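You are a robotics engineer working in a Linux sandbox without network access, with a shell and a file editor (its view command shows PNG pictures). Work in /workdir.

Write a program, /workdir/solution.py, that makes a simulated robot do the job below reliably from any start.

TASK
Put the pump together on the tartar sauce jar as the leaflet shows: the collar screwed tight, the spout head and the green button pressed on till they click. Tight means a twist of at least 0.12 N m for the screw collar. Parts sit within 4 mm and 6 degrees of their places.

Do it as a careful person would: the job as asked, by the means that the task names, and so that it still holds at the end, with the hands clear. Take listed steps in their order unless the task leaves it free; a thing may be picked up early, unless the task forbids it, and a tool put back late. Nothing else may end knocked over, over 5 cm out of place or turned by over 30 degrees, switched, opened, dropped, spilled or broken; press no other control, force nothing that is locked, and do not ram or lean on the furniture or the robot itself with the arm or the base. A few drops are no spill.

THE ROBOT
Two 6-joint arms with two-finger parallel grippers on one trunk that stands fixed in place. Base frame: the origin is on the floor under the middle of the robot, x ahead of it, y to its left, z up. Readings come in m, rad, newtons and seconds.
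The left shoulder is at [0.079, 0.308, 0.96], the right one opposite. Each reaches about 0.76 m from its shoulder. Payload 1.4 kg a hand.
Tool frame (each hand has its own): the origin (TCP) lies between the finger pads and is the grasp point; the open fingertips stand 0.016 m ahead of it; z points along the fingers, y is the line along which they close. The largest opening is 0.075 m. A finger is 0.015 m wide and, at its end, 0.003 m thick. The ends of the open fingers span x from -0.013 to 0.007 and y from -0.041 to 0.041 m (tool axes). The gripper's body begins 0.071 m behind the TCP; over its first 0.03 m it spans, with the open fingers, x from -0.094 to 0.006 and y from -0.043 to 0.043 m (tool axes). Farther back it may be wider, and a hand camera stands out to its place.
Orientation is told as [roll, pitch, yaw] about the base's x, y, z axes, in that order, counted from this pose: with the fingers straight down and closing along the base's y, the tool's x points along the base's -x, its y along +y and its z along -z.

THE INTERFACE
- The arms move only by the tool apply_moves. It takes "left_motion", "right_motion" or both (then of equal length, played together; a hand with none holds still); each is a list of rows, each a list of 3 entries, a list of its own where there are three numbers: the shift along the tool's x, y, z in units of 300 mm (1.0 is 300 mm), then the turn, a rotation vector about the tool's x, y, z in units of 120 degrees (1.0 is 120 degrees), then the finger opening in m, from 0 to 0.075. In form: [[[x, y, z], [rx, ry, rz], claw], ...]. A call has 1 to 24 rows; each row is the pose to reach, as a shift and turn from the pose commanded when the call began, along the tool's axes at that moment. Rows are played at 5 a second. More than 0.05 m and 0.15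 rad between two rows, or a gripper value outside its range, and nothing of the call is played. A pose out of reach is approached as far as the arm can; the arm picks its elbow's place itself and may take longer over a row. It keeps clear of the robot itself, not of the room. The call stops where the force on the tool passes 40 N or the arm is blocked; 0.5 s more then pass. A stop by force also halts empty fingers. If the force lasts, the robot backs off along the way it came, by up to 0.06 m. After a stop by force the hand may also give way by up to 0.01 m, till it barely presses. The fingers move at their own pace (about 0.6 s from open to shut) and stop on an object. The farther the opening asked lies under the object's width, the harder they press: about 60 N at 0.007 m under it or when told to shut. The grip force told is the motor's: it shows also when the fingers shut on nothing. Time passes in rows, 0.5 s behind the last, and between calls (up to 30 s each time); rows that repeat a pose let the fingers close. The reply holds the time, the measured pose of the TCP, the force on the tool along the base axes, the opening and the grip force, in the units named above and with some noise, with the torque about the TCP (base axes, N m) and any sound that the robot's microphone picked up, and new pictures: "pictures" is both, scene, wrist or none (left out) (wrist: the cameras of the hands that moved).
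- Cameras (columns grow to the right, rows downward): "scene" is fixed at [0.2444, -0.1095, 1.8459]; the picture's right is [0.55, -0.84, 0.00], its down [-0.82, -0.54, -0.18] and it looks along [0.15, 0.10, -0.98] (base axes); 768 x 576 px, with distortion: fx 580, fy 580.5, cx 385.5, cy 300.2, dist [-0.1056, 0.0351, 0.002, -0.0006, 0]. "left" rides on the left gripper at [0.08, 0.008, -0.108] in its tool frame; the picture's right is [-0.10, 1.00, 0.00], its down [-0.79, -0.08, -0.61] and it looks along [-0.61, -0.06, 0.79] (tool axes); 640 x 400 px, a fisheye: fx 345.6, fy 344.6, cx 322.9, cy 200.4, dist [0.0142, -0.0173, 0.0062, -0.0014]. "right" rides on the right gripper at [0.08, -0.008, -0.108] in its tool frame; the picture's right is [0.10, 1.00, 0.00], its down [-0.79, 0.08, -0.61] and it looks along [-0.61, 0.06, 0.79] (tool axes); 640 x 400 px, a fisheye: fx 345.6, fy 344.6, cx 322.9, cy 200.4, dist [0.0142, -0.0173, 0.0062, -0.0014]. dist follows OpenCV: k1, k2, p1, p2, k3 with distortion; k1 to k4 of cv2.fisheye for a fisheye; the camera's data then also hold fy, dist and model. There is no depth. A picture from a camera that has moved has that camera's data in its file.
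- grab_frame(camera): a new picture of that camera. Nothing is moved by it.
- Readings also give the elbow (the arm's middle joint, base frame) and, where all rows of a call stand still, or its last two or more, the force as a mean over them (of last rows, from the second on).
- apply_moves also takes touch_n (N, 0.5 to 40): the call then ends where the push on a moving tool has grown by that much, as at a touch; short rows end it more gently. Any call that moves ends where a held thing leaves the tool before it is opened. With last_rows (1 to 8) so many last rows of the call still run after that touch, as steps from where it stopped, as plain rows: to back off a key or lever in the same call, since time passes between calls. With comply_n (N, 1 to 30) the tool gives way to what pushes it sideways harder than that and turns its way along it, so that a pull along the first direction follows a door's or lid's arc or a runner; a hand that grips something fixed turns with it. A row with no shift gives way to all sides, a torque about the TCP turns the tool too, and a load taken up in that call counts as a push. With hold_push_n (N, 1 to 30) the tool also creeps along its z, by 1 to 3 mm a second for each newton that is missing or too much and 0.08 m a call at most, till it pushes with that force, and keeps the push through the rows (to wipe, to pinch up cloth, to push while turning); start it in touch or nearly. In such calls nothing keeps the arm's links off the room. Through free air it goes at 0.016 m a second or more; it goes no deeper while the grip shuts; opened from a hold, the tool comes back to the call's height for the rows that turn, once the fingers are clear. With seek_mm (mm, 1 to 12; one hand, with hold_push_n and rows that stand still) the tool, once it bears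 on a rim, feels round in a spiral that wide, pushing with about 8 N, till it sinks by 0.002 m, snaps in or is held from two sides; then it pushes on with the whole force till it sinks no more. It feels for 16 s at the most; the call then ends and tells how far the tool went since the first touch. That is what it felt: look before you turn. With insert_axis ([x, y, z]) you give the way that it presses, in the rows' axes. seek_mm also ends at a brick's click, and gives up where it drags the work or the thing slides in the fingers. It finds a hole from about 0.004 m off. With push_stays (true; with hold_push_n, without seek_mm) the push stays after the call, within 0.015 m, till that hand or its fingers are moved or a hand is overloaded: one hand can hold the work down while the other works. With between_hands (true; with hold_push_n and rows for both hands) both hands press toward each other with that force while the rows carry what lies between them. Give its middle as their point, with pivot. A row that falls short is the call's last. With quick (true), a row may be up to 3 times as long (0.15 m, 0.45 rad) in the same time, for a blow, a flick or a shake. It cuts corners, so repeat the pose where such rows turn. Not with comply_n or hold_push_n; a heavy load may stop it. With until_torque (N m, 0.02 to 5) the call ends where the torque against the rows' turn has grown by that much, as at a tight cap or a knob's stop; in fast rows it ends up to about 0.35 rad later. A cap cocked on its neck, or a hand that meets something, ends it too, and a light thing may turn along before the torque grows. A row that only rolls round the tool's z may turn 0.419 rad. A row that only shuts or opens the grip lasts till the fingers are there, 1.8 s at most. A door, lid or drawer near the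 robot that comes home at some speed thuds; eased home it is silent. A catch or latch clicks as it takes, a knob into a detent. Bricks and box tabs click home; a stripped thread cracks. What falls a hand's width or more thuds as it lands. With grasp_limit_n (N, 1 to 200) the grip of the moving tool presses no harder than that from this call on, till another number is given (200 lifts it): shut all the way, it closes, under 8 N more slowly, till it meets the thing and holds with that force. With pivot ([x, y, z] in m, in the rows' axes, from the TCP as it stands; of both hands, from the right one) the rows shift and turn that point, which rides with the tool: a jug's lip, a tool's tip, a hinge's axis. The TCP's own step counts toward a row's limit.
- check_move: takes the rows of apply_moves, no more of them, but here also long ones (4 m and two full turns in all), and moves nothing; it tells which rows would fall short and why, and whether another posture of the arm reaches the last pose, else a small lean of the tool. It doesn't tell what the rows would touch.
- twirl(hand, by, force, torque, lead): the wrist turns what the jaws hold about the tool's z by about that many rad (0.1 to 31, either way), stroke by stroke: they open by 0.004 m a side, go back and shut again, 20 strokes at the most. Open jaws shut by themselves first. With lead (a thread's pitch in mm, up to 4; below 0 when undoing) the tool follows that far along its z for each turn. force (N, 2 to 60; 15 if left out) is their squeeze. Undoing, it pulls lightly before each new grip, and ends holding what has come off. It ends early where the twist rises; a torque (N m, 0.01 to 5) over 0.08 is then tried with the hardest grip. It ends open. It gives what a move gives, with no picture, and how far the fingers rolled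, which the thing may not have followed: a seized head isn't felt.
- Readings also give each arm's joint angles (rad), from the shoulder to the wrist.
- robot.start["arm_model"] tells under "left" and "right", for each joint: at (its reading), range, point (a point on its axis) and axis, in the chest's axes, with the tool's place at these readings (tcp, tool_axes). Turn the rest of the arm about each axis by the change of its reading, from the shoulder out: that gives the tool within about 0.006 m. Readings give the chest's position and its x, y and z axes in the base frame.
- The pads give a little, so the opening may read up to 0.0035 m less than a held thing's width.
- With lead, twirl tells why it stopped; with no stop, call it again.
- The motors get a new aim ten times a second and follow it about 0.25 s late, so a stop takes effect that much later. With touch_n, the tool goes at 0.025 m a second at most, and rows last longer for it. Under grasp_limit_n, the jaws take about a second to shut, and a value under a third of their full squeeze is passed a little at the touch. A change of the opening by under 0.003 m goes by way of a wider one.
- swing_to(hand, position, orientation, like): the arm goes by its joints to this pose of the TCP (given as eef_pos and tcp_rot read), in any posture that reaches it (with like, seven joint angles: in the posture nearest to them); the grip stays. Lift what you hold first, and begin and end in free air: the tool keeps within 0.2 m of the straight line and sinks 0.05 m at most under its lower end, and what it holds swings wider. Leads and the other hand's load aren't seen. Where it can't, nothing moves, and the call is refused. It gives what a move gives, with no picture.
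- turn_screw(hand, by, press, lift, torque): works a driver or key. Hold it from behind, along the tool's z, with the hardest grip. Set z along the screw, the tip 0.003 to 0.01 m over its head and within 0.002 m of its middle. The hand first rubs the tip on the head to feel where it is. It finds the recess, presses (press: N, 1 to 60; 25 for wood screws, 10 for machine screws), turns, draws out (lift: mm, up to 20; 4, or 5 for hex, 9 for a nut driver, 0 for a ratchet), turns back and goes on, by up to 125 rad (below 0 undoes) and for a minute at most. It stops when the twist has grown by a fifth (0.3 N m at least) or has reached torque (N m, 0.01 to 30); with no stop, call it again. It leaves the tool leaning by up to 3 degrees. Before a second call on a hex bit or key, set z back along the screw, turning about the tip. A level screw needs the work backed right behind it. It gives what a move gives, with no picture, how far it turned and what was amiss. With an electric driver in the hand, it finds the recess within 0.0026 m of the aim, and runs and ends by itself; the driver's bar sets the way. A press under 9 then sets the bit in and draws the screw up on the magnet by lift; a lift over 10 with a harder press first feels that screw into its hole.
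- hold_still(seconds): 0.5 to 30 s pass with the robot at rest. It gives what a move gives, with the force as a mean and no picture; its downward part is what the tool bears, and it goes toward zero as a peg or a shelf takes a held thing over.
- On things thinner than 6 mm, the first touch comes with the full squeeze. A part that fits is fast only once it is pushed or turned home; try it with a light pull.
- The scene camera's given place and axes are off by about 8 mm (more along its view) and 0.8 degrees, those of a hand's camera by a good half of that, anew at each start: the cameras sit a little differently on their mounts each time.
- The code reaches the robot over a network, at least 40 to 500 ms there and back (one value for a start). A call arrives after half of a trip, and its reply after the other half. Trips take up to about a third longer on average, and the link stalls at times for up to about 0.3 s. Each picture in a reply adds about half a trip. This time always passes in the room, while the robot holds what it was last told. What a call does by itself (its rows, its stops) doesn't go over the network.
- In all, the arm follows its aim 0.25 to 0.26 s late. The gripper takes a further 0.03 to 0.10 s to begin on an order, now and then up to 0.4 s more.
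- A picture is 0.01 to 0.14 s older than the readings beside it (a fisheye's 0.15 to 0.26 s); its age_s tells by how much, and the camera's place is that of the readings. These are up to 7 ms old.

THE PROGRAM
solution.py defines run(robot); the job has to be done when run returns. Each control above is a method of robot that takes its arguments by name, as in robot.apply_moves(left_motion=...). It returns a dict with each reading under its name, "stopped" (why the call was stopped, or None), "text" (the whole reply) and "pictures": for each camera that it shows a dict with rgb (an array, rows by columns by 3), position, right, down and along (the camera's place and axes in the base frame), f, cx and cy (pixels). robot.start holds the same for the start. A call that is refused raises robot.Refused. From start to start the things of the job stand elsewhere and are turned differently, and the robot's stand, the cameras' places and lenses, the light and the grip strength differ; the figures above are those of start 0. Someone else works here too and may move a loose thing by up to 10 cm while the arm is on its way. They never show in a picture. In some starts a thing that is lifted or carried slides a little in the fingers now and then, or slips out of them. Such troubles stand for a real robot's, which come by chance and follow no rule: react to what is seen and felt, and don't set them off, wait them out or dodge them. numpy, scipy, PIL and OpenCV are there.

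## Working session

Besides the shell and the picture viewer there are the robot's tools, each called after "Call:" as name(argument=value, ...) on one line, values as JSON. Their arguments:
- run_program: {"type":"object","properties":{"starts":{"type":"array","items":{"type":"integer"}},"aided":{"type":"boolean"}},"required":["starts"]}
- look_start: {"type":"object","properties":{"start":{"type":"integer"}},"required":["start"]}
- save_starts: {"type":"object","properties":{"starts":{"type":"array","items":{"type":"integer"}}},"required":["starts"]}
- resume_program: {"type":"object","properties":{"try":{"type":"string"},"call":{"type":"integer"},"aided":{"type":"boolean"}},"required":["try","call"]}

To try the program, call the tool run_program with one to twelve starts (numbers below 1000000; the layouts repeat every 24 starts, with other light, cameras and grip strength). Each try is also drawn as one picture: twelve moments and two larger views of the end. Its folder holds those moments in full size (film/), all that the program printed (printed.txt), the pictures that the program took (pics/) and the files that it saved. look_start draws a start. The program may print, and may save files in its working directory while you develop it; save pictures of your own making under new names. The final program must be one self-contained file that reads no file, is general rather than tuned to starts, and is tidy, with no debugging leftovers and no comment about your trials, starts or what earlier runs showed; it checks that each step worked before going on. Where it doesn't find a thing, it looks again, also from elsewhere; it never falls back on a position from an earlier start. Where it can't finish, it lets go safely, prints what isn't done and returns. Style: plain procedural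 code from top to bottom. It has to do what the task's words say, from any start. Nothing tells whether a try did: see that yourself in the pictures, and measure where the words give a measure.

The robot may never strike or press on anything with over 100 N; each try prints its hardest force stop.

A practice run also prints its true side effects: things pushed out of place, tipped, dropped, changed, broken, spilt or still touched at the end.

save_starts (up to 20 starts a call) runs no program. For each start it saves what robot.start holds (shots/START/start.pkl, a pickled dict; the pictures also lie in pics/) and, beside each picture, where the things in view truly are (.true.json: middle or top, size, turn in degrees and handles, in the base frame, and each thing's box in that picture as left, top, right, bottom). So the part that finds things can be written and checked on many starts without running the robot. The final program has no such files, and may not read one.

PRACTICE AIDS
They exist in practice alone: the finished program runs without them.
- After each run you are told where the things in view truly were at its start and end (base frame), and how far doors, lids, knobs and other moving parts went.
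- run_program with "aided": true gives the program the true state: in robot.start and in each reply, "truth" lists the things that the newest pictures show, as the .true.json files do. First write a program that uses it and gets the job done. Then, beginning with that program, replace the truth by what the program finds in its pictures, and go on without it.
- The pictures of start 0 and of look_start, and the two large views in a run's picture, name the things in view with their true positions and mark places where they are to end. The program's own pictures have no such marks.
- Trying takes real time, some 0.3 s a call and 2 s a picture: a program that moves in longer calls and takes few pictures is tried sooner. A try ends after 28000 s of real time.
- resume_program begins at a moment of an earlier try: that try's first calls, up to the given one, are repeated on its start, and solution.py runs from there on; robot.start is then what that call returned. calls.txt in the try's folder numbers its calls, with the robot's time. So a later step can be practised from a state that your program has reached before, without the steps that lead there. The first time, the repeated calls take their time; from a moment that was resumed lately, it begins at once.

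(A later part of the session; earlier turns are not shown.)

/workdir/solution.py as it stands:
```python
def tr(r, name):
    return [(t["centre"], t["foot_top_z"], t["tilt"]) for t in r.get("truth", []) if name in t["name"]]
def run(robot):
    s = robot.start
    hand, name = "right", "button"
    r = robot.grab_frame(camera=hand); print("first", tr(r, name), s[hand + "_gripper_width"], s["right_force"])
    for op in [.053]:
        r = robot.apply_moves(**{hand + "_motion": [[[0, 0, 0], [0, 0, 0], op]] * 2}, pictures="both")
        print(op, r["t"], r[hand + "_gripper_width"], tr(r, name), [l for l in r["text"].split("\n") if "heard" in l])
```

```bash
cd /workdir; wc -l src/*; cat dev/build.sh; cat dev/t_job.py; cat src/10_base* src/20_arm*
```

```text
   100 src/10_base.py
   248 src/20_arm.py
   127 src/25_shapes.py
   287 src/30_cam.py
   117 src/35_fit.py
   235 src/40_move.py
   246 src/45_find.py
   118 src/50_plan.py
    63 src/55_search.py
   126 src/60_act.py
   102 src/65_jar.py
   287 src/70_mount.py
    87 src/80_run.py
  2143 total
#!/bin/bash
# usage: build.sh [test file]   (dev build: core + debug helpers + optional test main)
cd /workdir; cat src/*.py dev/dbg.py > dev/core.py; cat dev/core.py "$@" > solution.py; python3 -m py_compile solution.py
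ATTEMPTS = 3
CALL_LIMIT[0] = 520
_run = run
def run(robot):
    watchdog(3300, 1000)
    try: _run(robot)
    except TimeoutError as e: print("TIMEOUT", e)
"""Puts the sauce pump together on the jar, as the leaflet shows.

The arms first calibrate themselves on the grain of the table and find the parts. The jar is
drawn to where both arms work well, and each part is then gripped, lined up under both hand
cameras, set in and checked. Lengths are in m, angles in rad, poses are (position, axes).
"""
import re

import cv2
import numpy as np
from scipy.ndimage import map_coordinates
from scipy.spatial import ConvexHull, cKDTree
from scipy.spatial.transform import Rotation

TABLE = 0.74
UP = np.array([0.0, 0.0, 1.0])
FINGERS_DOWN = np.diag([-1.0, 1.0, -1.0])
WIDE = 0.075
CUBE = np.array([[x, y, z] for x in (-1, 1) for y in (-1, 1) for z in (-1, 1)])


class Setback(Exception):
    """A step that didn't go as meant; it may be tried again after a new look."""


# ---------------------------------------------------------------- geometry

def turn(vector):
    """Rotation matrices of rotation vectors."""
    vector = np.asarray(vector, float)
    return Rotation.from_rotvec(vector.reshape(-1, 3)).as_matrix().reshape(vector.shape[:-1] + (3, 3))


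def turn_vector(matrix):
    """Rotation vectors of rotation matrices."""
    return Rotation.from_matrix(matrix.reshape(-1, 3, 3)).as_rotvec().reshape(matrix.shape[:-1])


def apply(matrix, vector):
    return np.einsum("...ij,...j->...i", matrix, vector)


def back(matrix):
    return np.swapaxes(matrix, -1, -2)


def norm(vector):
    return np.linalg.norm(vector, axis=-1)


def unit(vector):
    return vector / (norm(vector)[..., None] + 1e-12)


def wrap(angle, period=2 * np.pi):
    return (angle + period / 2) % period - period / 2


def heading(yaw):
    return np.stack([np.cos(yaw), np.sin(yaw), 0 * yaw], -1)


def tool_axes(yaw, tilt):
    """Fingers down, then leaned forward by tilt toward the heading yaw."""
    return turn(np.multiply.outer(yaw, UP)) @ turn(np.multiply.outer(tilt, [0, -1, 0])) @ FINGERS_DOWN


def pose_error(goal, pose):
    return np.concatenate([goal[0] - pose[0], turn_vector(goal[1] @ back(pose[1]))], -1)


def compose(outer, inner):
    return outer[0] + apply(outer[1], inner[0]), outer[1] @ inner[1]


def invert(pose):
    return -apply(back(pose[1]), pose[0]), back(pose[1])


def raised(pose, height):
    return pose[0] + np.multiply.outer(height, UP), pose[1]


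def spot(pose, height):
    """The point at that height on a thing's own axis."""
    return pose[0] + pose[1][..., 2] * height


def yaw_of(axes):
    return np.arctan2(axes[..., 1, 0], axes[..., 0, 0])


def lean_of(axes):
    return np.arccos(np.clip(axes[..., 2, 2], -1, 1))


def nudge(pose, change):
    return pose[0] + change[..., :3], turn(change[..., 3:]) @ pose[1]


# ---------------------------------------------------------------- the arms

JOINTS = [0, 1, 3, 4, 5, 6]
# What parts the true tool from the one that is read: the tool's seat (shift, turn), the joints'
# zeros, their sag under the arm's weight, their play, and the shift of the arm's foot.
ERROR_GUESS = np.array([0] * 12 + [0, -.01, -.02, -.04, -.04, 0] + [.0035, .0006, 0, .0006, .002, .002] + [0] * 3)
ERROR_SPREAD = np.array([.006] * 3 + [.04] * 3 + [.012, .02, .025, .03, .025, .01]
                        + [1e-5, .006, .015, .03, .03, 1e-5] + [.0005] * 6 + [.0015] * 3)
# How far each joint trails its command when it has turned down and up.
FRICTION_LAG = np.array([[-.006, -.018, -.015, -.016, -.011, -.011], [.006, .023, .012, .013, .011, .011]])
# The least step that friction lets each joint make, how far off it may come to rest, and its stiffness in N m a rad.
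JOINT_JUMP = np.array([.002, .007, .015, .007, .003, .006])
JOINT_SCATTER = np.array([.003, .003, .005, .0035, .0015, .004])
JOINT_STIFFNESS = np.array([80, 80, 80, 13, 10, 10])
JOINT_CHOICES = (np.arange(64)[:, None] >> np.arange(6)) & 1
SAME = np.zeros(3), np.eye(3)


def new_arm(start, name):
    model, chest = start["arm_model"][name], np.array(start["chest position"])
    side = 1 if name == "left" else -1
    camera_axes = np.array([[-.0976 * side, .9952, 0], [-.787, -.0772 * side, -.6121], [-.6092, -.0597 * side, .7908]])
    arm = dict(name=name, side=side, zero=np.array(model["at"])[JOINTS], range=np.array(model["range"])[JOINTS],
               points=np.array(model["point"])[JOINTS] + chest, axes=unit(np.array(model["axis"])[JOINTS]),
               tool=(np.array(model["tcp"]) + chest, turn(turn_vector(np.array(model["tool_axes"]).T))),
               camera=(np.array([.08, .0085 * side, -.1083]), turn(turn_vector(camera_axes.T))),
               errors=ERROR_GUESS.copy(), fix=SAME, lag=FRICTION_LAG.copy(), opening=WIDE, held=None, astray=True)
    arm["q"] = arm["aim"] = arm["zero"].copy()
    arm["play"] = np.zeros(6)
    return arm


def chain(arm, q):
    """The tool's pose as it is read at joint angles q, its Jacobian, and a point on each joint's axis."""
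    q = np.asarray(q, float)
    turns = turn(arm["axes"] * (q - arm["zero"])[..., None])
    pose = np.zeros(q.shape[:-1] + (3,)), np.broadcast_to(np.eye(3), q.shape[:-1] + (3, 3))
    axes, points = [], []
    for j, (axis, point) in enumerate(zip(arm["axes"], arm["points"])):
        axes.append(pose[1] @ axis)
        points.append(pose[0] + pose[1] @ point)
        pose = compose(pose, (point - turns[..., j, :, :] @ point, turns[..., j, :, :]))
    pose, axes, points = compose(pose, arm["tool"]), np.stack(axes, -2), np.stack(points, -2)
    return pose, back(np.concatenate([np.cross(axes, pose[0][..., None, :] - points), axes], -1)), points


def weight_arms(arm, q):
    """Each joint's lever on the weight of the hand."""
    pose, jacobian, _ = chain(arm, q)
    lever = pose[1] @ [-.044, 0, -.12]
    return jacobian[..., 2, :] + jacobian[..., 3, :] * lever[..., 1:2] - jacobian[..., 4, :] * lever[..., 0:1]


def bend(arm, q, play=0.0):
    """How far the joints truly are from their readings."""
    errors = arm["errors"]
    return errors[6:12] + errors[12:18] * weight_arms(arm, q) - errors[18:24] * play


def tool_seat(arm):
    """The true tool in the axes of the one that is read, with the fix that the last look found for this posture."""
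    return compose((arm["errors"][:3], turn(arm["errors"][3:6])), arm["fix"])


def true_pose(arm, q, play=0.0):
    position, axes = compose(chain(arm, q + bend(arm, q, play))[0], tool_seat(arm))
    return position + arm["errors"][24:], axes


def tool_pose(arm):
    return true_pose(arm, arm["q"], arm["play"])


def angles_for(arm, goal, q, margin=0.0):
    """Joint angles near q at which the tool is read to be at goal, and whether it gets there."""
    shape, weights = q.shape, np.array([1, 1, 1, .2, .2, .2])
    position, axes, q = goal[0].reshape(-1, 3), np.broadcast_to(goal[1], shape[:-1] + (3, 3)).reshape(-1, 3, 3), q.reshape(-1, 6).copy()
    busy, miss = np.arange(len(q)), np.full(len(q), np.inf)
    for _ in range(25):
        pose, jacobian, _ = chain(arm, q[busy])
        error, jacobian = pose_error((position[busy], axes[busy]), pose) * weights, jacobian * weights[:, None]
        step = np.linalg.solve(back(jacobian) @ jacobian + 5e-5 * np.eye(6), apply(back(jacobian), error)[..., None])[..., 0]
        step *= .35 / np.maximum(np.abs(step).max(-1, keepdims=True), .35)
        q[busy] = np.clip(q[busy] + step, arm["range"][:, 0] + margin, arm["range"][:, 1] - margin)
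        gaining = norm(error) < .97 * miss[busy]
        miss[busy] = norm(error)
        busy = busy[gaining & (miss[busy] > 2e-5)]
        if not len(busy):
            break
    return q.reshape(shape), (miss < 5e-4).reshape(shape[:-1])


def solve(arm, goal, q=None):
    """Joint angles that bring the tool truly to goal, near q if that is given, and whether they do."""
    if q is None:
        away = goal[0] - arm["points"][0]
        q = np.zeros(away.shape[:-1] + (6,)) + [0, .4, 1.7, .6, 1.57, 0]
        q[..., 0] = -arm["side"] * np.arctan2(away[..., 1], away[..., 0])
        q[..., 5] = np.clip(wrap(q[..., 0] + arm["side"] * np.arctan2(-goal[1][..., 0, 1], goal[1][..., 1, 1])), -1.9, 1.9)
    read = compose((goal[0] - arm["errors"][24:], goal[1]), invert(tool_seat(arm)))
    bent, reached = angles_for(arm, read, np.broadcast_to(q, read[0].shape[:-1] + (6,)), .09)
    q = np.clip(bent - bend(arm, bent - arm["errors"][6:12]), arm["range"][:, 0] + .04, arm["range"][:, 1] - .04)
    return q, reached & (q[..., 2] > .3)


def take_readings(world, reply):
    world["reply"] = reply
    world["clicks"] += "click" in "".join(re.findall("heard:.*", reply["text"]))
    heard(reply)  #DBG
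    for name, arm in world["arms"].items():
        axes = Rotation.from_euler("xyz", reply[name + "_tcp_rot"]).as_matrix() @ FINGERS_DOWN
        told = np.array(reply[name + "_joint angles"])[JOINTS]
        arm["q"] = angles_for(arm, (np.array(reply[name + "_eef_pos"]), axes), told)[0]
        arm["play"] = np.tanh((arm["aim"] - arm["q"]) / .005)
        arm["gap"] = reply[name + "_gripper_width"]
        arm["force"] = np.array(reply[name + "_force"])
        if arm["held"]:
            arm["held"]["pose"] = compose(tool_pose(arm), arm["held"]["grasp"])
        world.setdefault("log", []).append((name, reply["t"], arm["q"], arm["aim"], arm["force"], np.array(reply[name + "_ft_torque"]), arm["gap"]))  #DBG


def swing(world, arm, q):
    """Goes to q by an absolute command, after which the commanded pose is known again."""
    position, axes = chain(arm, q)[0]
    reply = world["robot"].swing_to(hand=arm["name"], position=position.tolist(),
                                    orientation=Rotation.from_matrix(axes @ FINGERS_DOWN).as_euler("xyz").tolist(),
                                    like=np.insert(q, 2, 0).tolist())
    arm.update(aim=q, astray=False)
    take_readings(world, reply)


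def short_rows(arm, aims):
    """The commanded joint angles, with rows put in where a step would be too long for one."""
    rows, last = [], arm["aim"]
    for aim in aims:
        error = pose_error(chain(arm, aim)[0], chain(arm, last)[0])
        rows += list(np.linspace(last, aim, int(max(norm(error[:3]) / .046, norm(error[3:]) / .14)) + 2)[1:])
        last = aim
    return np.array(rows)


def command(world, aims, **options):
    """Plays rows of commanded joint angles, given by the arm's name. Returns the last reply."""
    aims = {name: short_rows(world["arms"][name], rows) for name, rows in aims.items()}
    count = max(len(rows) for rows in aims.values())
    for first in range(0, count, 24):
        request, played = {key: value for key, value in options.items() if key != "pictures" or first + 24 >= count}, {}
        for name, rows in aims.items():
            arm = world["arms"][name]
            rows = rows[np.minimum(np.arange(first, min(first + 24, count)), len(rows) - 1)]
            shift, axes = compose(invert(chain(arm, arm["aim"])[0]), chain(arm, rows)[0])
            request[name + "_motion"] = [[s, t, arm["opening"]] for s, t in zip((shift / .3).tolist(), (turn_vector(axes) / np.radians(120)).tolist())]
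            played[name] = np.vstack([arm["aim"], rows])
        reply = world["robot"].apply_moves(**request)
        short = re.search(r"(\w+) hand out of reach.*?\(row (\d+): .*?short by ([\d.]+) m", reply["text"])
        for name, rows in played.items():
            last, share = rows[:int(short[2]) + 1][-2:] if short else rows[-2:], 0
            if short and short[1] == name:
                share = min(float(short[3]) / (norm(np.diff(chain(world["arms"][name], last)[0][0], axis=0))[0] + 1e-6), 1)
            world["arms"][name]["aim"] = share * last[0] + (1 - share) * last[1]
        take_readings(world, reply)
        if short:
            note("SHORT", short[0])  #DBG
            world["elbow room"] += .015
            raise Setback(f"the {short[1]} arm had to keep clear of the robot")
        if reply["stopped"]:
            note("STOPPED", reply["stopped"])  #DBG
            for name in aims:
                world["arms"][name].update(aim=world["arms"][name]["q"], astray=True)
            break
    return reply


def lead(arm, path):
    """Commands that lead each joint along the path by as much as it trails."""
    aims, last, ahead = [], arm["q"], arm["aim"] - arm["q"]
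    for q in path:
        moves = np.abs(q - last) > .0015
        ahead = np.where(moves, np.where(q > last, arm["lag"][1], arm["lag"][0]), ahead)
        last = np.where(moves, q, last)
        aims.append(last + ahead)
    return aims


def follow(world, paths, free=True, **options):
    """Takes the named arms along paths of joint angles; in free air it learns how far they trail."""
    before = {name: world["arms"][name]["aim"] for name in paths}
    reply = command(world, {name: lead(world["arms"][name], path) for name, path in paths.items()}, **options)
    for name in paths if free and not reply["stopped"] else []:
        arm = world["arms"][name]
        trail = arm["aim"] - arm["q"]
        for lag, usual in zip(arm["lag"], FRICTION_LAG):
            seen = (np.abs(arm["aim"] - before[name]) > .001) & (trail * usual > 0)
            lag += seen * .5 * (np.clip(trail / usual, .3, 2.2) * usual - lag)
    return reply


def joint_line(arm, start, end, pace=1.0):
    """Rows from start to end, straight in the joints, that begin and end gently."""
    poses = chain(arm, np.linspace(start, end, 9))[0]
    steps = pose_error((poses[0][1:], poses[1][1:]), (poses[0][:-1], poses[1][:-1]))
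    count = int(8 * max(norm(steps[:, :3]).max() / .036, norm(steps[:, 3:]).max() / .11) / pace) + 1
    speed = np.minimum(np.minimum(np.arange(count + 1) + .5, np.arange(count + 1)[::-1] + .5), 1)
    return list(start + (np.cumsum(speed) / speed.sum())[:, None] * (end - start))


def tool_line(arm, goal, step=.012):
    """Rows that take the tool straight from where it is to goal."""
    start = tool_pose(arm)
    error = pose_error(goal, start)
    count = int(max(norm(error[:3]), norm(error[3:]) / 4) / step) + 1
    return list(solve(arm, nudge(start, np.linspace(0, 1, count + 1)[1:, None] * error), arm["q"])[0])


def point_jacobian(arm, point):
    """How a point that rides with the tool, given in the base frame, follows the joints."""
    jacobian = chain(arm, arm["q"])[1]
    jacobian[:3] += np.cross(jacobian[3:].T, point - tool_pose(arm)[0]).T
    return jacobian


def misfit(error, within):
    """An error of pose as a share of its limits: sideways, in height, in lean and in yaw."""
    return max(np.array([norm(error[:2]), abs(error[2]), norm(error[3:5]), abs(error[5])]) / within)


def settle(world, arm, goal, point, within, tries=8):
    """Nudges the joints till a point that rides with the tool is where it is at goal, within the limits of misfit.

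    A joint can't make less than its jump, so each nudge uses only the joints that promise the best result.
    """
    weights, marker = 1 / np.repeat(within, (2, 1, 2, 1)), (point, np.eye(3))
    for count in range(tries):
        now = compose(tool_pose(arm), marker)
        error, jacobian = pose_error(compose(goal, marker), now), point_jacobian(arm, now[0]) * weights[:, None]
        choices = jacobian * JOINT_CHOICES[:, None]
        steps = np.linalg.solve(back(choices) @ choices + 100 * np.eye(6), (error * weights @ choices)[..., None])[..., 0]
        steps = np.sign(steps) * np.clip(np.abs(steps), JOINT_JUMP, .1) * JOINT_CHOICES
        costs = norm(error * weights - steps @ jacobian.T) ** 2 + JOINT_CHOICES @ (JOINT_SCATTER * norm(jacobian.T)) ** 2 + 100 * norm(steps) ** 2
        if misfit(error, within) < 1 or costs.argmin() == 0:
            break
        before = arm["q"]  #DBG
        if follow(world, {arm["name"]: [arm["q"] + steps[costs.argmin()]] * 2})["stopped"]:
            raise Setback(f"the {arm['name']} hand met something")
        note("    nudge", error * 1e3, "ask", steps[costs.argmin()] * 1e3, "got", (arm["q"] - before) * 1e3)  #DBG
    note("  settled", count, pose_error(compose(goal, marker), compose(tool_pose(arm), marker)) * 1e3)  #DBG
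```

```bash
cd /workdir; cat src/25_shapes* src/30_cam*
```

```text
# ---------------------------------------------------------------- shapes

def solid(low, high, radius, bore=0, half=(0, 0), at=(0, 0, 0), lean=0.0, ball=False):
    """A prism along z, sizes in mm: a rectangle of the half sizes with a rim of the radius round it.

    It is kept as the planes that bound it, and as points and directions along its edges.
    """
    low, high, radius, bore, half = low / 1000, high / 1000, radius / 1000, bore / 1000, np.array([*half, 0]) / 1000
    pose = np.array(at) / 1000, turn([0, lean, 0])
    normals = np.vstack([heading(np.arange(16) * np.pi / 8), UP, -UP])
    bounds = np.r_[np.abs(normals[:16]) @ half + radius, high, -low]
    if ball:
        normals[:16] = unit(normals[:16] + UP * np.tile([.5, -.5], 8)[:, None])
        bounds = radius * (.88 + normals[:, 2])
    rings = [] if ball else [(low, radius, half), (high, radius, half)] + ([(high, bore, half)] if bore else [])
    points, along = [np.zeros((0, 3))], [np.zeros((0, 3))]
    for height, size, core in rings:
        outward = heading((np.arange(181) + .5) * np.pi / 90)
        ring = np.sign(outward) * core + outward * size + UP * height
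        length = np.r_[0, np.cumsum(norm(np.diff(ring, axis=0)))]
        count = int(np.clip(length[-1] / .005, 12, 48))
        marks = (np.arange(count) + .5) * length[-1] / count
        here, ahead = (np.stack([np.interp(marks + step, length, ring[:, k]) for k in range(3)], 1) for step in (-2e-4, 2e-4))
        points.append((here + ahead) / 2)
        along.append(unit(ahead - here))
    normals = normals @ pose[1].T
    return dict(low=low, high=high, radius=radius, half=half, pose=pose, ball=ball, planes=np.c_[normals, bounds + normals @ pose[0]],
                middle=pose[0] + pose[1] @ UP * (low + high) / 2, size=np.hypot(norm(half) + radius, (high - low) / 2),
                points=pose[0] + np.vstack(points) @ pose[1].T, along=np.vstack(along) @ pose[1].T)


def block(corners):
    """A convex solid through its corners."""
    planes = np.unique(np.round(ConvexHull(corners).equations, 6), axis=0) * [1, 1, 1, -1]
    return dict(planes=np.resize(planes, (18, 4)), middle=corners.mean(0), size=norm(corners - corners.mean(0)).max(), corners=corners)


SHAPES = {
    "jar": [solid(0, 8, 5, half=(58, 58)), solid(8, 124, 5.5, bore=3, half=(46.3, 46.3))],
    "lid": [solid(7, 10, .5, half=(55, 55)), solid(10, 34.3, 21, bore=16.5), solid(0, 7, 1, half=(46.5, 46.5))],
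    "barrel": [solid(5, 120, 15.5), solid(120, 123, 21), solid(123, 134, 15.7, bore=12.7)],
    "ball": [solid(0, 14, 7, ball=True)],
    "spring": [solid(.8, 69.6, 10.8)],
    "plunger": [solid(0, 19.6, 11.2), solid(19.6, 104.3, 5.7)],
    "collar": [solid(.5, 30.5, 26.4, bore=6.6)],
    "ring": [solid(.6, 10.6, 13, bore=6.5)],
    "spout": [solid(0, 29.5, 14.8), solid(29.5, 38.5, 4.8), solid(15, 79, 5.5, at=(0, 0, 22), lean=-1.6), solid(1, 15.5, 5.5, at=(-82.5, 0, 0))],
    "button": [solid(1, 12, 18.7)],
    "pump board": [solid(0, 8, 12, half=(123, 98)), solid(8, 30, 20.5, bore=16.5, at=(-75, 65, 0)), solid(8, 30, 6, at=(-75, -5, 0)), solid(8, 18, 6, at=(-75, -68, 0))],
    "spout board": [solid(0, 8, 12, half=(123, 98)), solid(8, 18, 15.5, at=(80, 65, 0)), solid(8, 19, 5.3, at=(-5, -55, 0))],
    "leaflet": [solid(0, 330, 1, half=(60, 200), at=(55, 0, -27), lean=.46)],
}
# A finger's outline in the tool's axes, with y counted outward from its pad.
FINGER_OUTLINE = np.array([[-32.7, .9, -15], [-6.5, 0, 15.3], [5.2, 0, 16], [6.2, 2.4, 16], [6, 7.4, -11], [6.2, 20, -42]]) / 1000
FINGER_BLOCKS = [[block(np.array([[x, y * side, z] for z, rear, thick in levels for x in (rear, 6.3) for y in (0, thick)]) / 1000)
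                  for levels in ([(16, -7, 2.5), (-11, -30, 7.5)], [(-11, -30, 7.5), (-45, -58, 22)], [(-45, -58, 22), (-70, -94, 25)])]
                 for side in (-1, 1)]
HAND_BLOCKS = [block(np.array([[x, y, z] for x in xs for y in (-width, width) for z in zs]) / 1000)
               for xs, width, zs in (((-94, 7), 46, (-66, -100)), ((-80, -8), 36, (-100, -200)))]


def finger_shift(gap, side):
    return np.array([0, side * gap / 2, 0])


def hand_solids(pose, gap):
    """The hand's blocks, each with its pose."""
    fingers = [(part, (pose[0] + pose[1] @ finger_shift(gap, side), pose[1])) for side, parts in zip((-1, 1), FINGER_BLOCKS) for part in parts]
    return fingers + [(part, pose) for part in HAND_BLOCKS]


def middle_of(thing):
    return thing["pose"][0] + thing["pose"][1] @ SHAPES[thing["kind"]][0]["middle"]


def thing_solids(things):
    return [(part, thing["pose"]) for thing in things for part in SHAPES[thing["kind"]]]


def placed(solids):
    """The planes, middles and sizes of solids in the base frame."""
    planes, middles = np.zeros((len(solids), 18, 4), np.float32), np.zeros((len(solids), 3))
    for k, (part, (position, axes)) in enumerate(solids):
        normals = part["planes"][:, :3] @ axes.T
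        planes[k], middles[k] = np.c_[normals, part["planes"][:, 3] + normals @ position], position + axes @ part["middle"]
    return planes, middles, np.array([part["size"] for part, _ in solids])


def hidden(eye, points, blockers, shrink=.0008):
    """Which points can't be seen from the eye for the placed solids."""
    planes, middles, sizes = blockers
    rays = (points - eye).astype(np.float32)
    ahead = np.clip((middles - eye) @ rays.T / (rays * rays).sum(1), 0, 1)
    solids, lines = np.nonzero(norm(eye + ahead[..., None] * rays - middles[:, None]) < sizes[:, None])
    room = (planes[..., 3] - shrink - planes[..., :3] @ eye.astype(np.float32))[solids]
    pace = apply(planes[solids, :, :3], rays[lines]) + 1e-12
    enter, leave = np.where(pace < 0, room / pace, 0).max(1), np.where(pace > 0, room / pace, 1).min(1)
    return np.bincount(lines, enter < np.minimum(leave, 1), len(points)) > 0


def edges(thing, eye):
    """Points along a thing's edges and its outline as seen from the eye, and their directions."""
    position, axes = thing["pose"]
    points, along = [], []
    for part in SHAPES[thing["kind"]]:
        origin, turned = part["pose"]
        seen_from = ((eye - position) @ axes - origin) @ turned
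        if part["ball"]:
            # A mirror ball shows the table in its lower part; what stands out is the line where the table's image ends.
            spokes = unit(unit(seen_from - part["middle"]) + unit(heading(np.arange(21) * np.pi / 10) - UP * .1) @ axes)
            points.append(part["middle"] + unit(spokes[1:] + spokes[:-1]) * part["radius"])
            along.append(unit(spokes[1:] - spokes[:-1]))
            continue
        points.append(part["points"])
        along.append(part["along"])
        heights = np.linspace(part["low"], part["high"], 2 * min(int((part["high"] - part["low"]) / .004), 14) + 1)[1::2]
        for side in (-1, 1):
            corner = np.zeros(3)
            for _ in range(2):
                x, y, _ = seen_from - corner
                outward = heading(np.arctan2(y, x) + side * np.arccos(part["radius"] / max(np.hypot(x, y), part["radius"])))
                corner = np.sign(outward) * part["half"]
            points.append(origin + (corner + outward * part["radius"] + heights[:, None] * UP) @ turned.T)
            along.append(np.tile(turned[:, 2], (len(heights), 1)))
    return position + np.vstack(points) @ axes.T, np.vstack(along) @ axes.T


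# ---------------------------------------------------------------- cameras and calibration

GRAIN_STEP = 0.0012
WORKTOP = np.array([[.26, .95], [-.66, .66]])


def project(view, points, pose=None):
    """Pixels of points in the base frame, or in the frame that the camera's pose is given in."""
    position, axes = pose or view["pose"]
    local, k = (points - position) @ axes, view["dist"]
    if view["model"] == "fisheye":
        radius = np.hypot(local[..., 0], local[..., 1]) + 1e-12
        angle = np.arctan2(radius, local[..., 2])
        square = np.minimum(angle * angle, 2.2)
        scale = angle * (1 + square * (k[0] + square * (k[1] + square * (k[2] + square * k[3])))) / radius
        x, y = local[..., 0] * scale, local[..., 1] * scale
    else:
        depth = np.maximum(local[..., 2], 1e-3)
        a, b = local[..., 0] / depth, local[..., 1] / depth
        square = np.minimum(a * a + b * b, 2)
        scale = 1 + square * (k[0] + square * (k[1] + square * k[4]))
        x = a * scale + 2 * k[2] * a * b + k[3] * (square + 2 * a * a)
        y = b * scale + 2 * k[3] * a * b + k[2] * (square + 2 * b * b)
    return np.stack([view["f"] * x + view["cx"], view["fy"] * y + view["cy"]], -1)


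def sight_lines(view, pixels):
    """Directions of pixels in the base frame."""
    matrix = np.array([[view["f"], 0, view["cx"]], [0, view["fy"], view["cy"]], [0, 0, 1]])
    undo = cv2.fisheye.undistortPoints if view["model"] == "fisheye" else cv2.undistortPoints
    flat = undo(np.asarray(pixels, float).reshape(-1, 1, 2), matrix, np.array(view["dist"], float)).reshape(-1, 2)
    return unit(np.c_[flat, np.ones(len(flat))]) @ view["pose"][1].T


def on_level(view, pixels, height):
    lines = sight_lines(view, pixels)
    return view["pose"][0] + lines * ((height - view["pose"][0][2]) / np.minimum(lines[:, 2], -1e-3))[:, None]


def sample(image, pixels):
    """The image's values at pixels, and zero outside of it."""
    flat = np.asarray(pixels, np.float32).reshape(-1, 2)
    padded = np.pad(flat, ((0, 200 - len(flat) % 200), (0, 0))).reshape(-1, 200, 2)
    values = cv2.remap(image, padded, None, cv2.INTER_LINEAR)
    return values.reshape((-1,) + image.shape[2:])[:len(flat)].reshape(np.shape(pixels)[:-1] + image.shape[2:])


def paint_block(mask, view, corners):
    """Fills in where a convex block shows in the picture."""
    shares = np.linspace(0, 1, 5)[:, None, None, None]
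    pixels = project(view, (corners[:, None] * shares + corners[None] * (1 - shares)).reshape(-1, 3))
    cv2.fillConvexPoly(mask, cv2.convexHull(np.round(np.clip(pixels, -3000, 3000)).astype(np.int32)), 1)


def fit_fingers(arm, views):
    """Finds where the camera truly sits on the hand from the outline of the open fingers."""
    image = np.log(np.median([view["rgb"].mean(-1) for view in views], axis=0) + 15)
    points, along = [], []
    for side in (-1, 1):
        outline = (FINGER_OUTLINE + [0, views[0]["gap"] / 2, 0]) * [1, side, 1]
        for first, second, count in zip(outline, outline[1:], (10, 4, 2, 8, 8)):
            points += list(np.linspace(first, second, count + 2)[1:-1])
            along += [(second - first) * side] * count
    points, along, spread = np.array(points), np.array(along), np.array([.004] * 3 + [.005] * 3)
    change = np.zeros(6)
    for reach in (30, 20, 12, 6, 3, 2, 2):
        pose = nudge(arm["camera"], change)
        pixels = project(views[0], points, pose)
        normals = unit(project(views[0], points + along * .01, pose) - pixels)[:, ::-1] * [1, -1]
        offsets = np.arange(-reach - 1, reach + 1.01, .25)
        across = pixels[:, None] + offsets[:, None] * normals[:, None]
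        values = map_coordinates(image, [across[..., 1], across[..., 0]], order=1, mode="nearest")
        rise, offsets = values[:, 6:] - values[:, :-6], offsets[3:-3]
        peak = np.maximum(rise - rise.max(1, keepdims=True) / 2, 0) * (np.abs(offsets - offsets[rise.argmax(1), None]) < 2)
        found = (peak * offsets).sum(1) / (peak.sum(1) + 1e-9)
        slopes = np.array([((project(views[0], points, nudge(pose, 1e-4 * e)) - pixels) * normals).sum(1) for e in np.eye(6)]).T / 1e-4
        step = np.zeros(6)
        for _ in range(6):
            weights = (rise.max(1) > .2) / (.1 + (found - slopes @ step) ** 2 / max(reach / 2, 1))
            step = np.linalg.solve(slopes.T * weights @ slopes + np.diag(spread ** -2), slopes.T * weights @ found - change / spread ** 2)
        change += step
    note("fingers", arm["name"], change * 1e3, "px", np.median(np.abs(found)))  #DBG
    arm["camera"] = nudge(arm["camera"], change)


def new_view(world, name, picture):
    view = dict(picture, name=name)
    if name == "scene":
        axes = np.array([picture["right"], picture["down"], picture["along"]]).T
        view["pose"] = view["given"] = np.array(picture["position"]), turn(turn_vector(axes))
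    else:
        arm = world["arms"][name]
        view.update(q=arm["q"], play=arm["play"], gap=arm["gap"])
    view["arms"] = {key: (arm["q"], arm["gap"]) for key, arm in world["arms"].items()}
    view["aim"] = world["arms"].get(name, {}).get("aim")  #DBG
    view["t"] = world["reply"]["t"]  #DBG
    return view


def expected_pose(world, view):
    if view["name"] == "scene":
        return view["given"]
    arm = world["arms"][view["name"]]
    return compose(true_pose(arm, view["q"], view["play"]), arm["camera"])


def mask_robot(world, view):
    """Notes what the robot itself hides in the view: its hands as solids, and as masks the pixels that are "clear"
    of its other parts and "free" of all of it."""
    masks = np.zeros((2,) + view["rgb"].shape[:2], np.uint8)
    view["solids"] = []
    for name, (q, gap) in view["arms"].items():
        arm = world["arms"][name]
        if name == view["name"]:
            pose, blocks = compose(view["pose"], invert(arm["camera"])), []
        else:
            pose = true_pose(arm, q)
            stalk = np.vstack([CUBE * .008 + [-.01, 0, -.13], CUBE * .016 + arm["camera"][0] + [.008, 0, -.008]])
            joints = [*chain(arm, q)[2][1:4], pose[0] + pose[1] @ [-.044, 0, -.2]]
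            blocks = [pose[0] + stalk @ pose[1].T] + [np.vstack([first + CUBE * .045, second + CUBE * .045]) for first, second in zip(joints, joints[1:])]
        solids = hand_solids(pose, gap)[:-1 if name == view["name"] else None]
        view["solids"] += solids
        for mask, parts in zip(masks, (blocks, [position + part["corners"] @ axes.T for part, (position, axes) in solids])):
            for corners in parts:
                if name == view["name"] or (((corners - view["pose"][0]) @ view["pose"][1])[:, 2] > .01).all():
                    paint_block(mask, view, corners)
    view["clear"], view["free"] = (1 - cv2.dilate(mask, np.ones((5, 5), np.uint8)) for mask in (masks[0], masks.max(0)))


def find_grain(view):
    """Marks in the wood's grain, taken from the picture as if seen from straight above."""
    view["marks"], view["looks"], sight = np.zeros((0, 3)), np.zeros((0, 128), np.float32), 2.6 * (view["pose"][0][2] - TABLE)
    xs, ys = (np.arange(max(low, eye - sight), min(high, eye + sight), GRAIN_STEP) for (low, high), eye in zip(WORKTOP, view["pose"][0]))
    if min(len(xs), len(ys)) < 30:
        return
    grid = np.stack(np.broadcast_arrays(xs[:, None], ys[None], TABLE), -1).astype(np.float32)
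    pixels = project(view, grid, tuple(part.astype(np.float32) for part in view["pose"])).astype(np.float32)
    blur = GRAIN_STEP * view["f"] / (view["pose"][0][2] - TABLE) / 4
    colours = cv2.remap(cv2.GaussianBlur(view["rgb"].astype(np.float32), (0, 0), blur), pixels, None, cv2.INTER_LINEAR)
    wood = (colours[..., 0] - colours[..., 2] > .15 * colours[..., 0]) & (colours[..., 0] > 50) & (colours[..., 0] < 254)
    wood &= cv2.remap(view["free"], pixels, None, cv2.INTER_NEAREST) > 0
    wood &= norm(grid[..., :2] - view["pose"][0][:2]) < sight
    wood = cv2.erode(wood.astype(np.uint8), np.ones((7, 7), np.uint8))
    left, top, width, height = cv2.boundingRect(wood)
    if min(width, height) < 30:
        return
    wood, grey = wood[top:top + height, left:left + width], np.log(colours[top:top + height, left:left + width].sum(-1) + 10)
    mean = cv2.blur(grey * wood, (31, 31)) / (cv2.blur(wood.astype(np.float32), (31, 31)) + 1e-6)
    grain = np.clip(128 + (grey - mean) * wood * 1500, 0, 255).astype(np.uint8)
    sift = cv2.SIFT_create(1200, contrastThreshold=0.02, enable_precise_upscale=True)
    marks = {mark.pt: mark for mark in sift.detect(grain, cv2.erode(wood, np.ones((7, 7), np.uint8)))}
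    for mark in marks.values():
        mark.angle = 0
    if len(marks) > 10:
        marks, looks = sift.compute(grain, list(marks.values()))
        places = np.array([[xs[top] + m.pt[1] * GRAIN_STEP, ys[left] + m.pt[0] * GRAIN_STEP, TABLE] for m in marks])
        view["marks"], view["looks"] = unit(places - view["pose"][0]) @ view["pose"][1], unit(looks).astype(np.float32)


def ground(view, which=slice(None)):
    """Where the view's marks lie on the table, how that follows the camera's pose, and how surely."""
    position, axes = view["pose"]
    lines = view["marks"][which] @ axes.T
    reach = lines * ((TABLE - position[2]) / lines[:, 2])[:, None]
    flatten = (np.eye(3) - lines[:, :, None] / lines[:, 2, None, None] * UP)[:, :2]
    slopes = np.concatenate([flatten, flatten @ back(np.cross(np.eye(3), reach[:, None]))], -1)
    return (position + reach)[:, :2], slopes, np.maximum(norm(reach) / view["f"] / np.sqrt(-lines[:, 2]), GRAIN_STEP) * .7


def match_grain(view, places, looks, reach):
    """Indices of the view's marks and of the given ones that are the same spots of the table."""
    own, none = ground(view)[0], np.zeros(0, int)
    if min(len(own), len(places)) < 12:
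        return none, none
    near = (np.abs(own[:, :1] - places[:, 0]) < reach) & (np.abs(own[:, 1:] - places[:, 1]) < reach)
    alike = np.where(near, view["looks"] @ looks.T, 0)
    best = alike.argmax(1)
    first = np.flatnonzero((alike.max(1) > .86) & (alike.argmax(0)[best] == np.arange(len(own))))
    if len(first) < 12:
        return none, none
    fits = cv2.findHomography(own[first] * 1000, places[best[first]] * 1000, cv2.RANSAC, 1.5)[1]
    if fits is None or fits.sum() < max(12, .15 * len(first)):
        return none, none
    first = first[fits[:, 0] > 0]
    return first, best[first]


def error_slopes(arm, view):
    """How the camera's pose follows each of the arm's errors."""
    (position, axes), jacobian, _ = chain(arm, view["q"])
    seat = np.kron(np.eye(2), axes)
    slopes = np.hstack([seat, jacobian, jacobian * weight_arms(arm, view["q"]), -jacobian * view["play"], np.eye(6)[:, :3]])
    slopes[:3] += np.cross(slopes[3:].T, axes @ arm["camera"][0]).T
    return slopes


def register(world, views, reach):
    """Places the views by the table's grain, and refines the errors of the arms with them."""
    for view in views:
        view["pose"] = expected_pose(world, view)
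        mask_robot(world, view)
        find_grain(view)
    ties = []
    for i, view in enumerate(views):
        ties.append((i, None, *match_grain(view, world["marks"], world["looks"], reach * (4 if view["name"] == "scene" else 1))))
        if not len(world["marks"]):
            ties += [(i, k, *match_grain(view, ground(views[k])[0], views[k]["looks"], reach)) for k in range(i)]
    ties = [tie for tie in ties if len(tie[2])]
    arms, size, first = list(world["arms"].values()), len(ERROR_GUESS), 6 * len(views)
    known = np.concatenate([arm["errors"] for arm in arms])
    for slack in (20, 10, 5, 2, 1, 1, 1)[0 if reach > .02 else 2:]:
        matrix, pull = np.zeros((first + 2 * size,) * 2), np.zeros(first + 2 * size)

        def add(columns, slopes, misses, weights):
            matrix[np.ix_(columns, columns)] += slopes.T * weights @ slopes
            pull[columns] += slopes.T * weights @ misses

        for i, k, own, other in ties:
            places, slopes, spread = ground(views[i], own)
            columns = np.arange(6) + 6 * i
            if k is None:
                misses = world["marks"][other] - places
            else:
                other_places, other_slopes, other_spread = ground(views[k], other)
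                misses, spread = other_places - places, np.hypot(spread, other_spread)
                slopes, columns = np.concatenate([slopes, -other_slopes], -1), np.r_[columns, np.arange(6) + 6 * k]
            weights = min(1, 60 / len(own)) / (spread ** 2 + (norm(misses) / slack) ** 2)
            add(columns, slopes.reshape(-1, len(columns)), misses.ravel(), np.repeat(weights, 2))
        for i, view in enumerate(views):
            misses, columns = pose_error(expected_pose(world, view), view["pose"]), np.arange(6) + 6 * i
            if view["name"] == "scene":
                add(columns, np.eye(6), misses, np.array([.012] * 3 + [.012] * 3) ** -2)
                continue
            index = list(world["arms"]).index(view["name"])
            add(np.r_[columns, first + index * size + np.arange(size)], np.hstack([np.eye(6), -error_slopes(arms[index], view)]),
                misses, np.array([.0005] * 3 + [.002] * 3) ** -2)
        matrix[first:, first:] += world["sureness"]
        pull[first:] += world["sureness"] @ (known - np.concatenate([arm["errors"] for arm in arms]))
        step = np.linalg.solve(matrix, pull)
        for i, view in enumerate(views):
            view["pose"] = nudge(view["pose"], step[6 * i:6 * i + 6])
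        for index, arm in enumerate(arms):
            arm["errors"] = arm["errors"] + step[first + index * size:first + (index + 1) * size]
    world["sureness"] = np.linalg.inv(np.linalg.inv(matrix)[first:, first:])
    for i, view in enumerate(views):
        view["ties"] = sum(len(tie[2]) for tie in ties if i in tie[:2])
        mask_robot(world, view)
    if not len(world["marks"]) and ties:
        places = np.vstack([(ground(views[i], own)[0] + ground(views[k], other)[0]) / 2 for i, k, own, other in ties])
        looks = np.vstack([views[i]["looks"][own] + views[k]["looks"][other] for i, k, own, other in ties])
        kept = np.unique(np.round(places / .003), axis=0, return_index=True)[1]
        world["marks"], world["looks"] = places[kept], unit(looks[kept]).astype(np.float32)


# Poses for the first look round, for the left arm: the TCP, yaw, tilt, sideways lean, opening.
LOOKOUTS = [(.30, .42, 1.00, .10, .05, .00, WIDE), (.45, .44, .97, -.15, .10, .20, 0), (.50, .40, .945, -.50, .60, .00, 0),
            (.27, .33, .95, .35, -.30, -.10, 0), (.36, .40, .96, -.70, .15, -.20, WIDE), (.52, .30, .96, .10, .25, .00, WIDE),
            (.31, .15, .95, -.60, -.12, .15, 0), (.40, -.04, .945, -.50, .50, .00, 0), (.45, .15, .97, -1.0, .10, -.15, 0),
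            (.54, .15, .99, -.45, .45, .10, 0)]


def look_round(world):
    """Takes both cameras over the table and calibrates the arms by what they see."""
    views, count = [], len(LOOKOUTS)
    for step in range(count):
        paths = {}
        for name, arm in world["arms"].items():
            x, y, z, yaw, tilt, lean, arm["opening"] = LOOKOUTS[step if arm["side"] > 0 else count - 1 - step]
            axes = turn([lean * arm["side"], 0, 0]) @ tool_axes(yaw * arm["side"], tilt)
            q = solve(arm, (np.array([x, y * arm["side"], z]), axes))[0]
            paths[name] = joint_line(arm, arm["q"], q) + [q] * 2
        pictures = follow(world, paths, pictures="wrist")["pictures"]
        views += [new_view(world, name, pictures[name]) for name in paths]
    for name, arm in world["arms"].items():
        fit_fingers(arm, [view for view in views if view["name"] == name and view["gap"] > WIDE - .001])
    register(world, views, .08)
    return views


def new_world(robot):
    world = dict(robot=robot, things=[], arms={name: new_arm(robot.start, name) for name in ("left", "right")},
                 sureness=np.diag(np.tile(ERROR_SPREAD, 2) ** -2), marks=np.zeros((0, 2)), looks=np.zeros((0, 128), np.float32))
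    world.update({"elbow room": .028, "clicks": 0})
    take_readings(world, robot.start)
    return world
```

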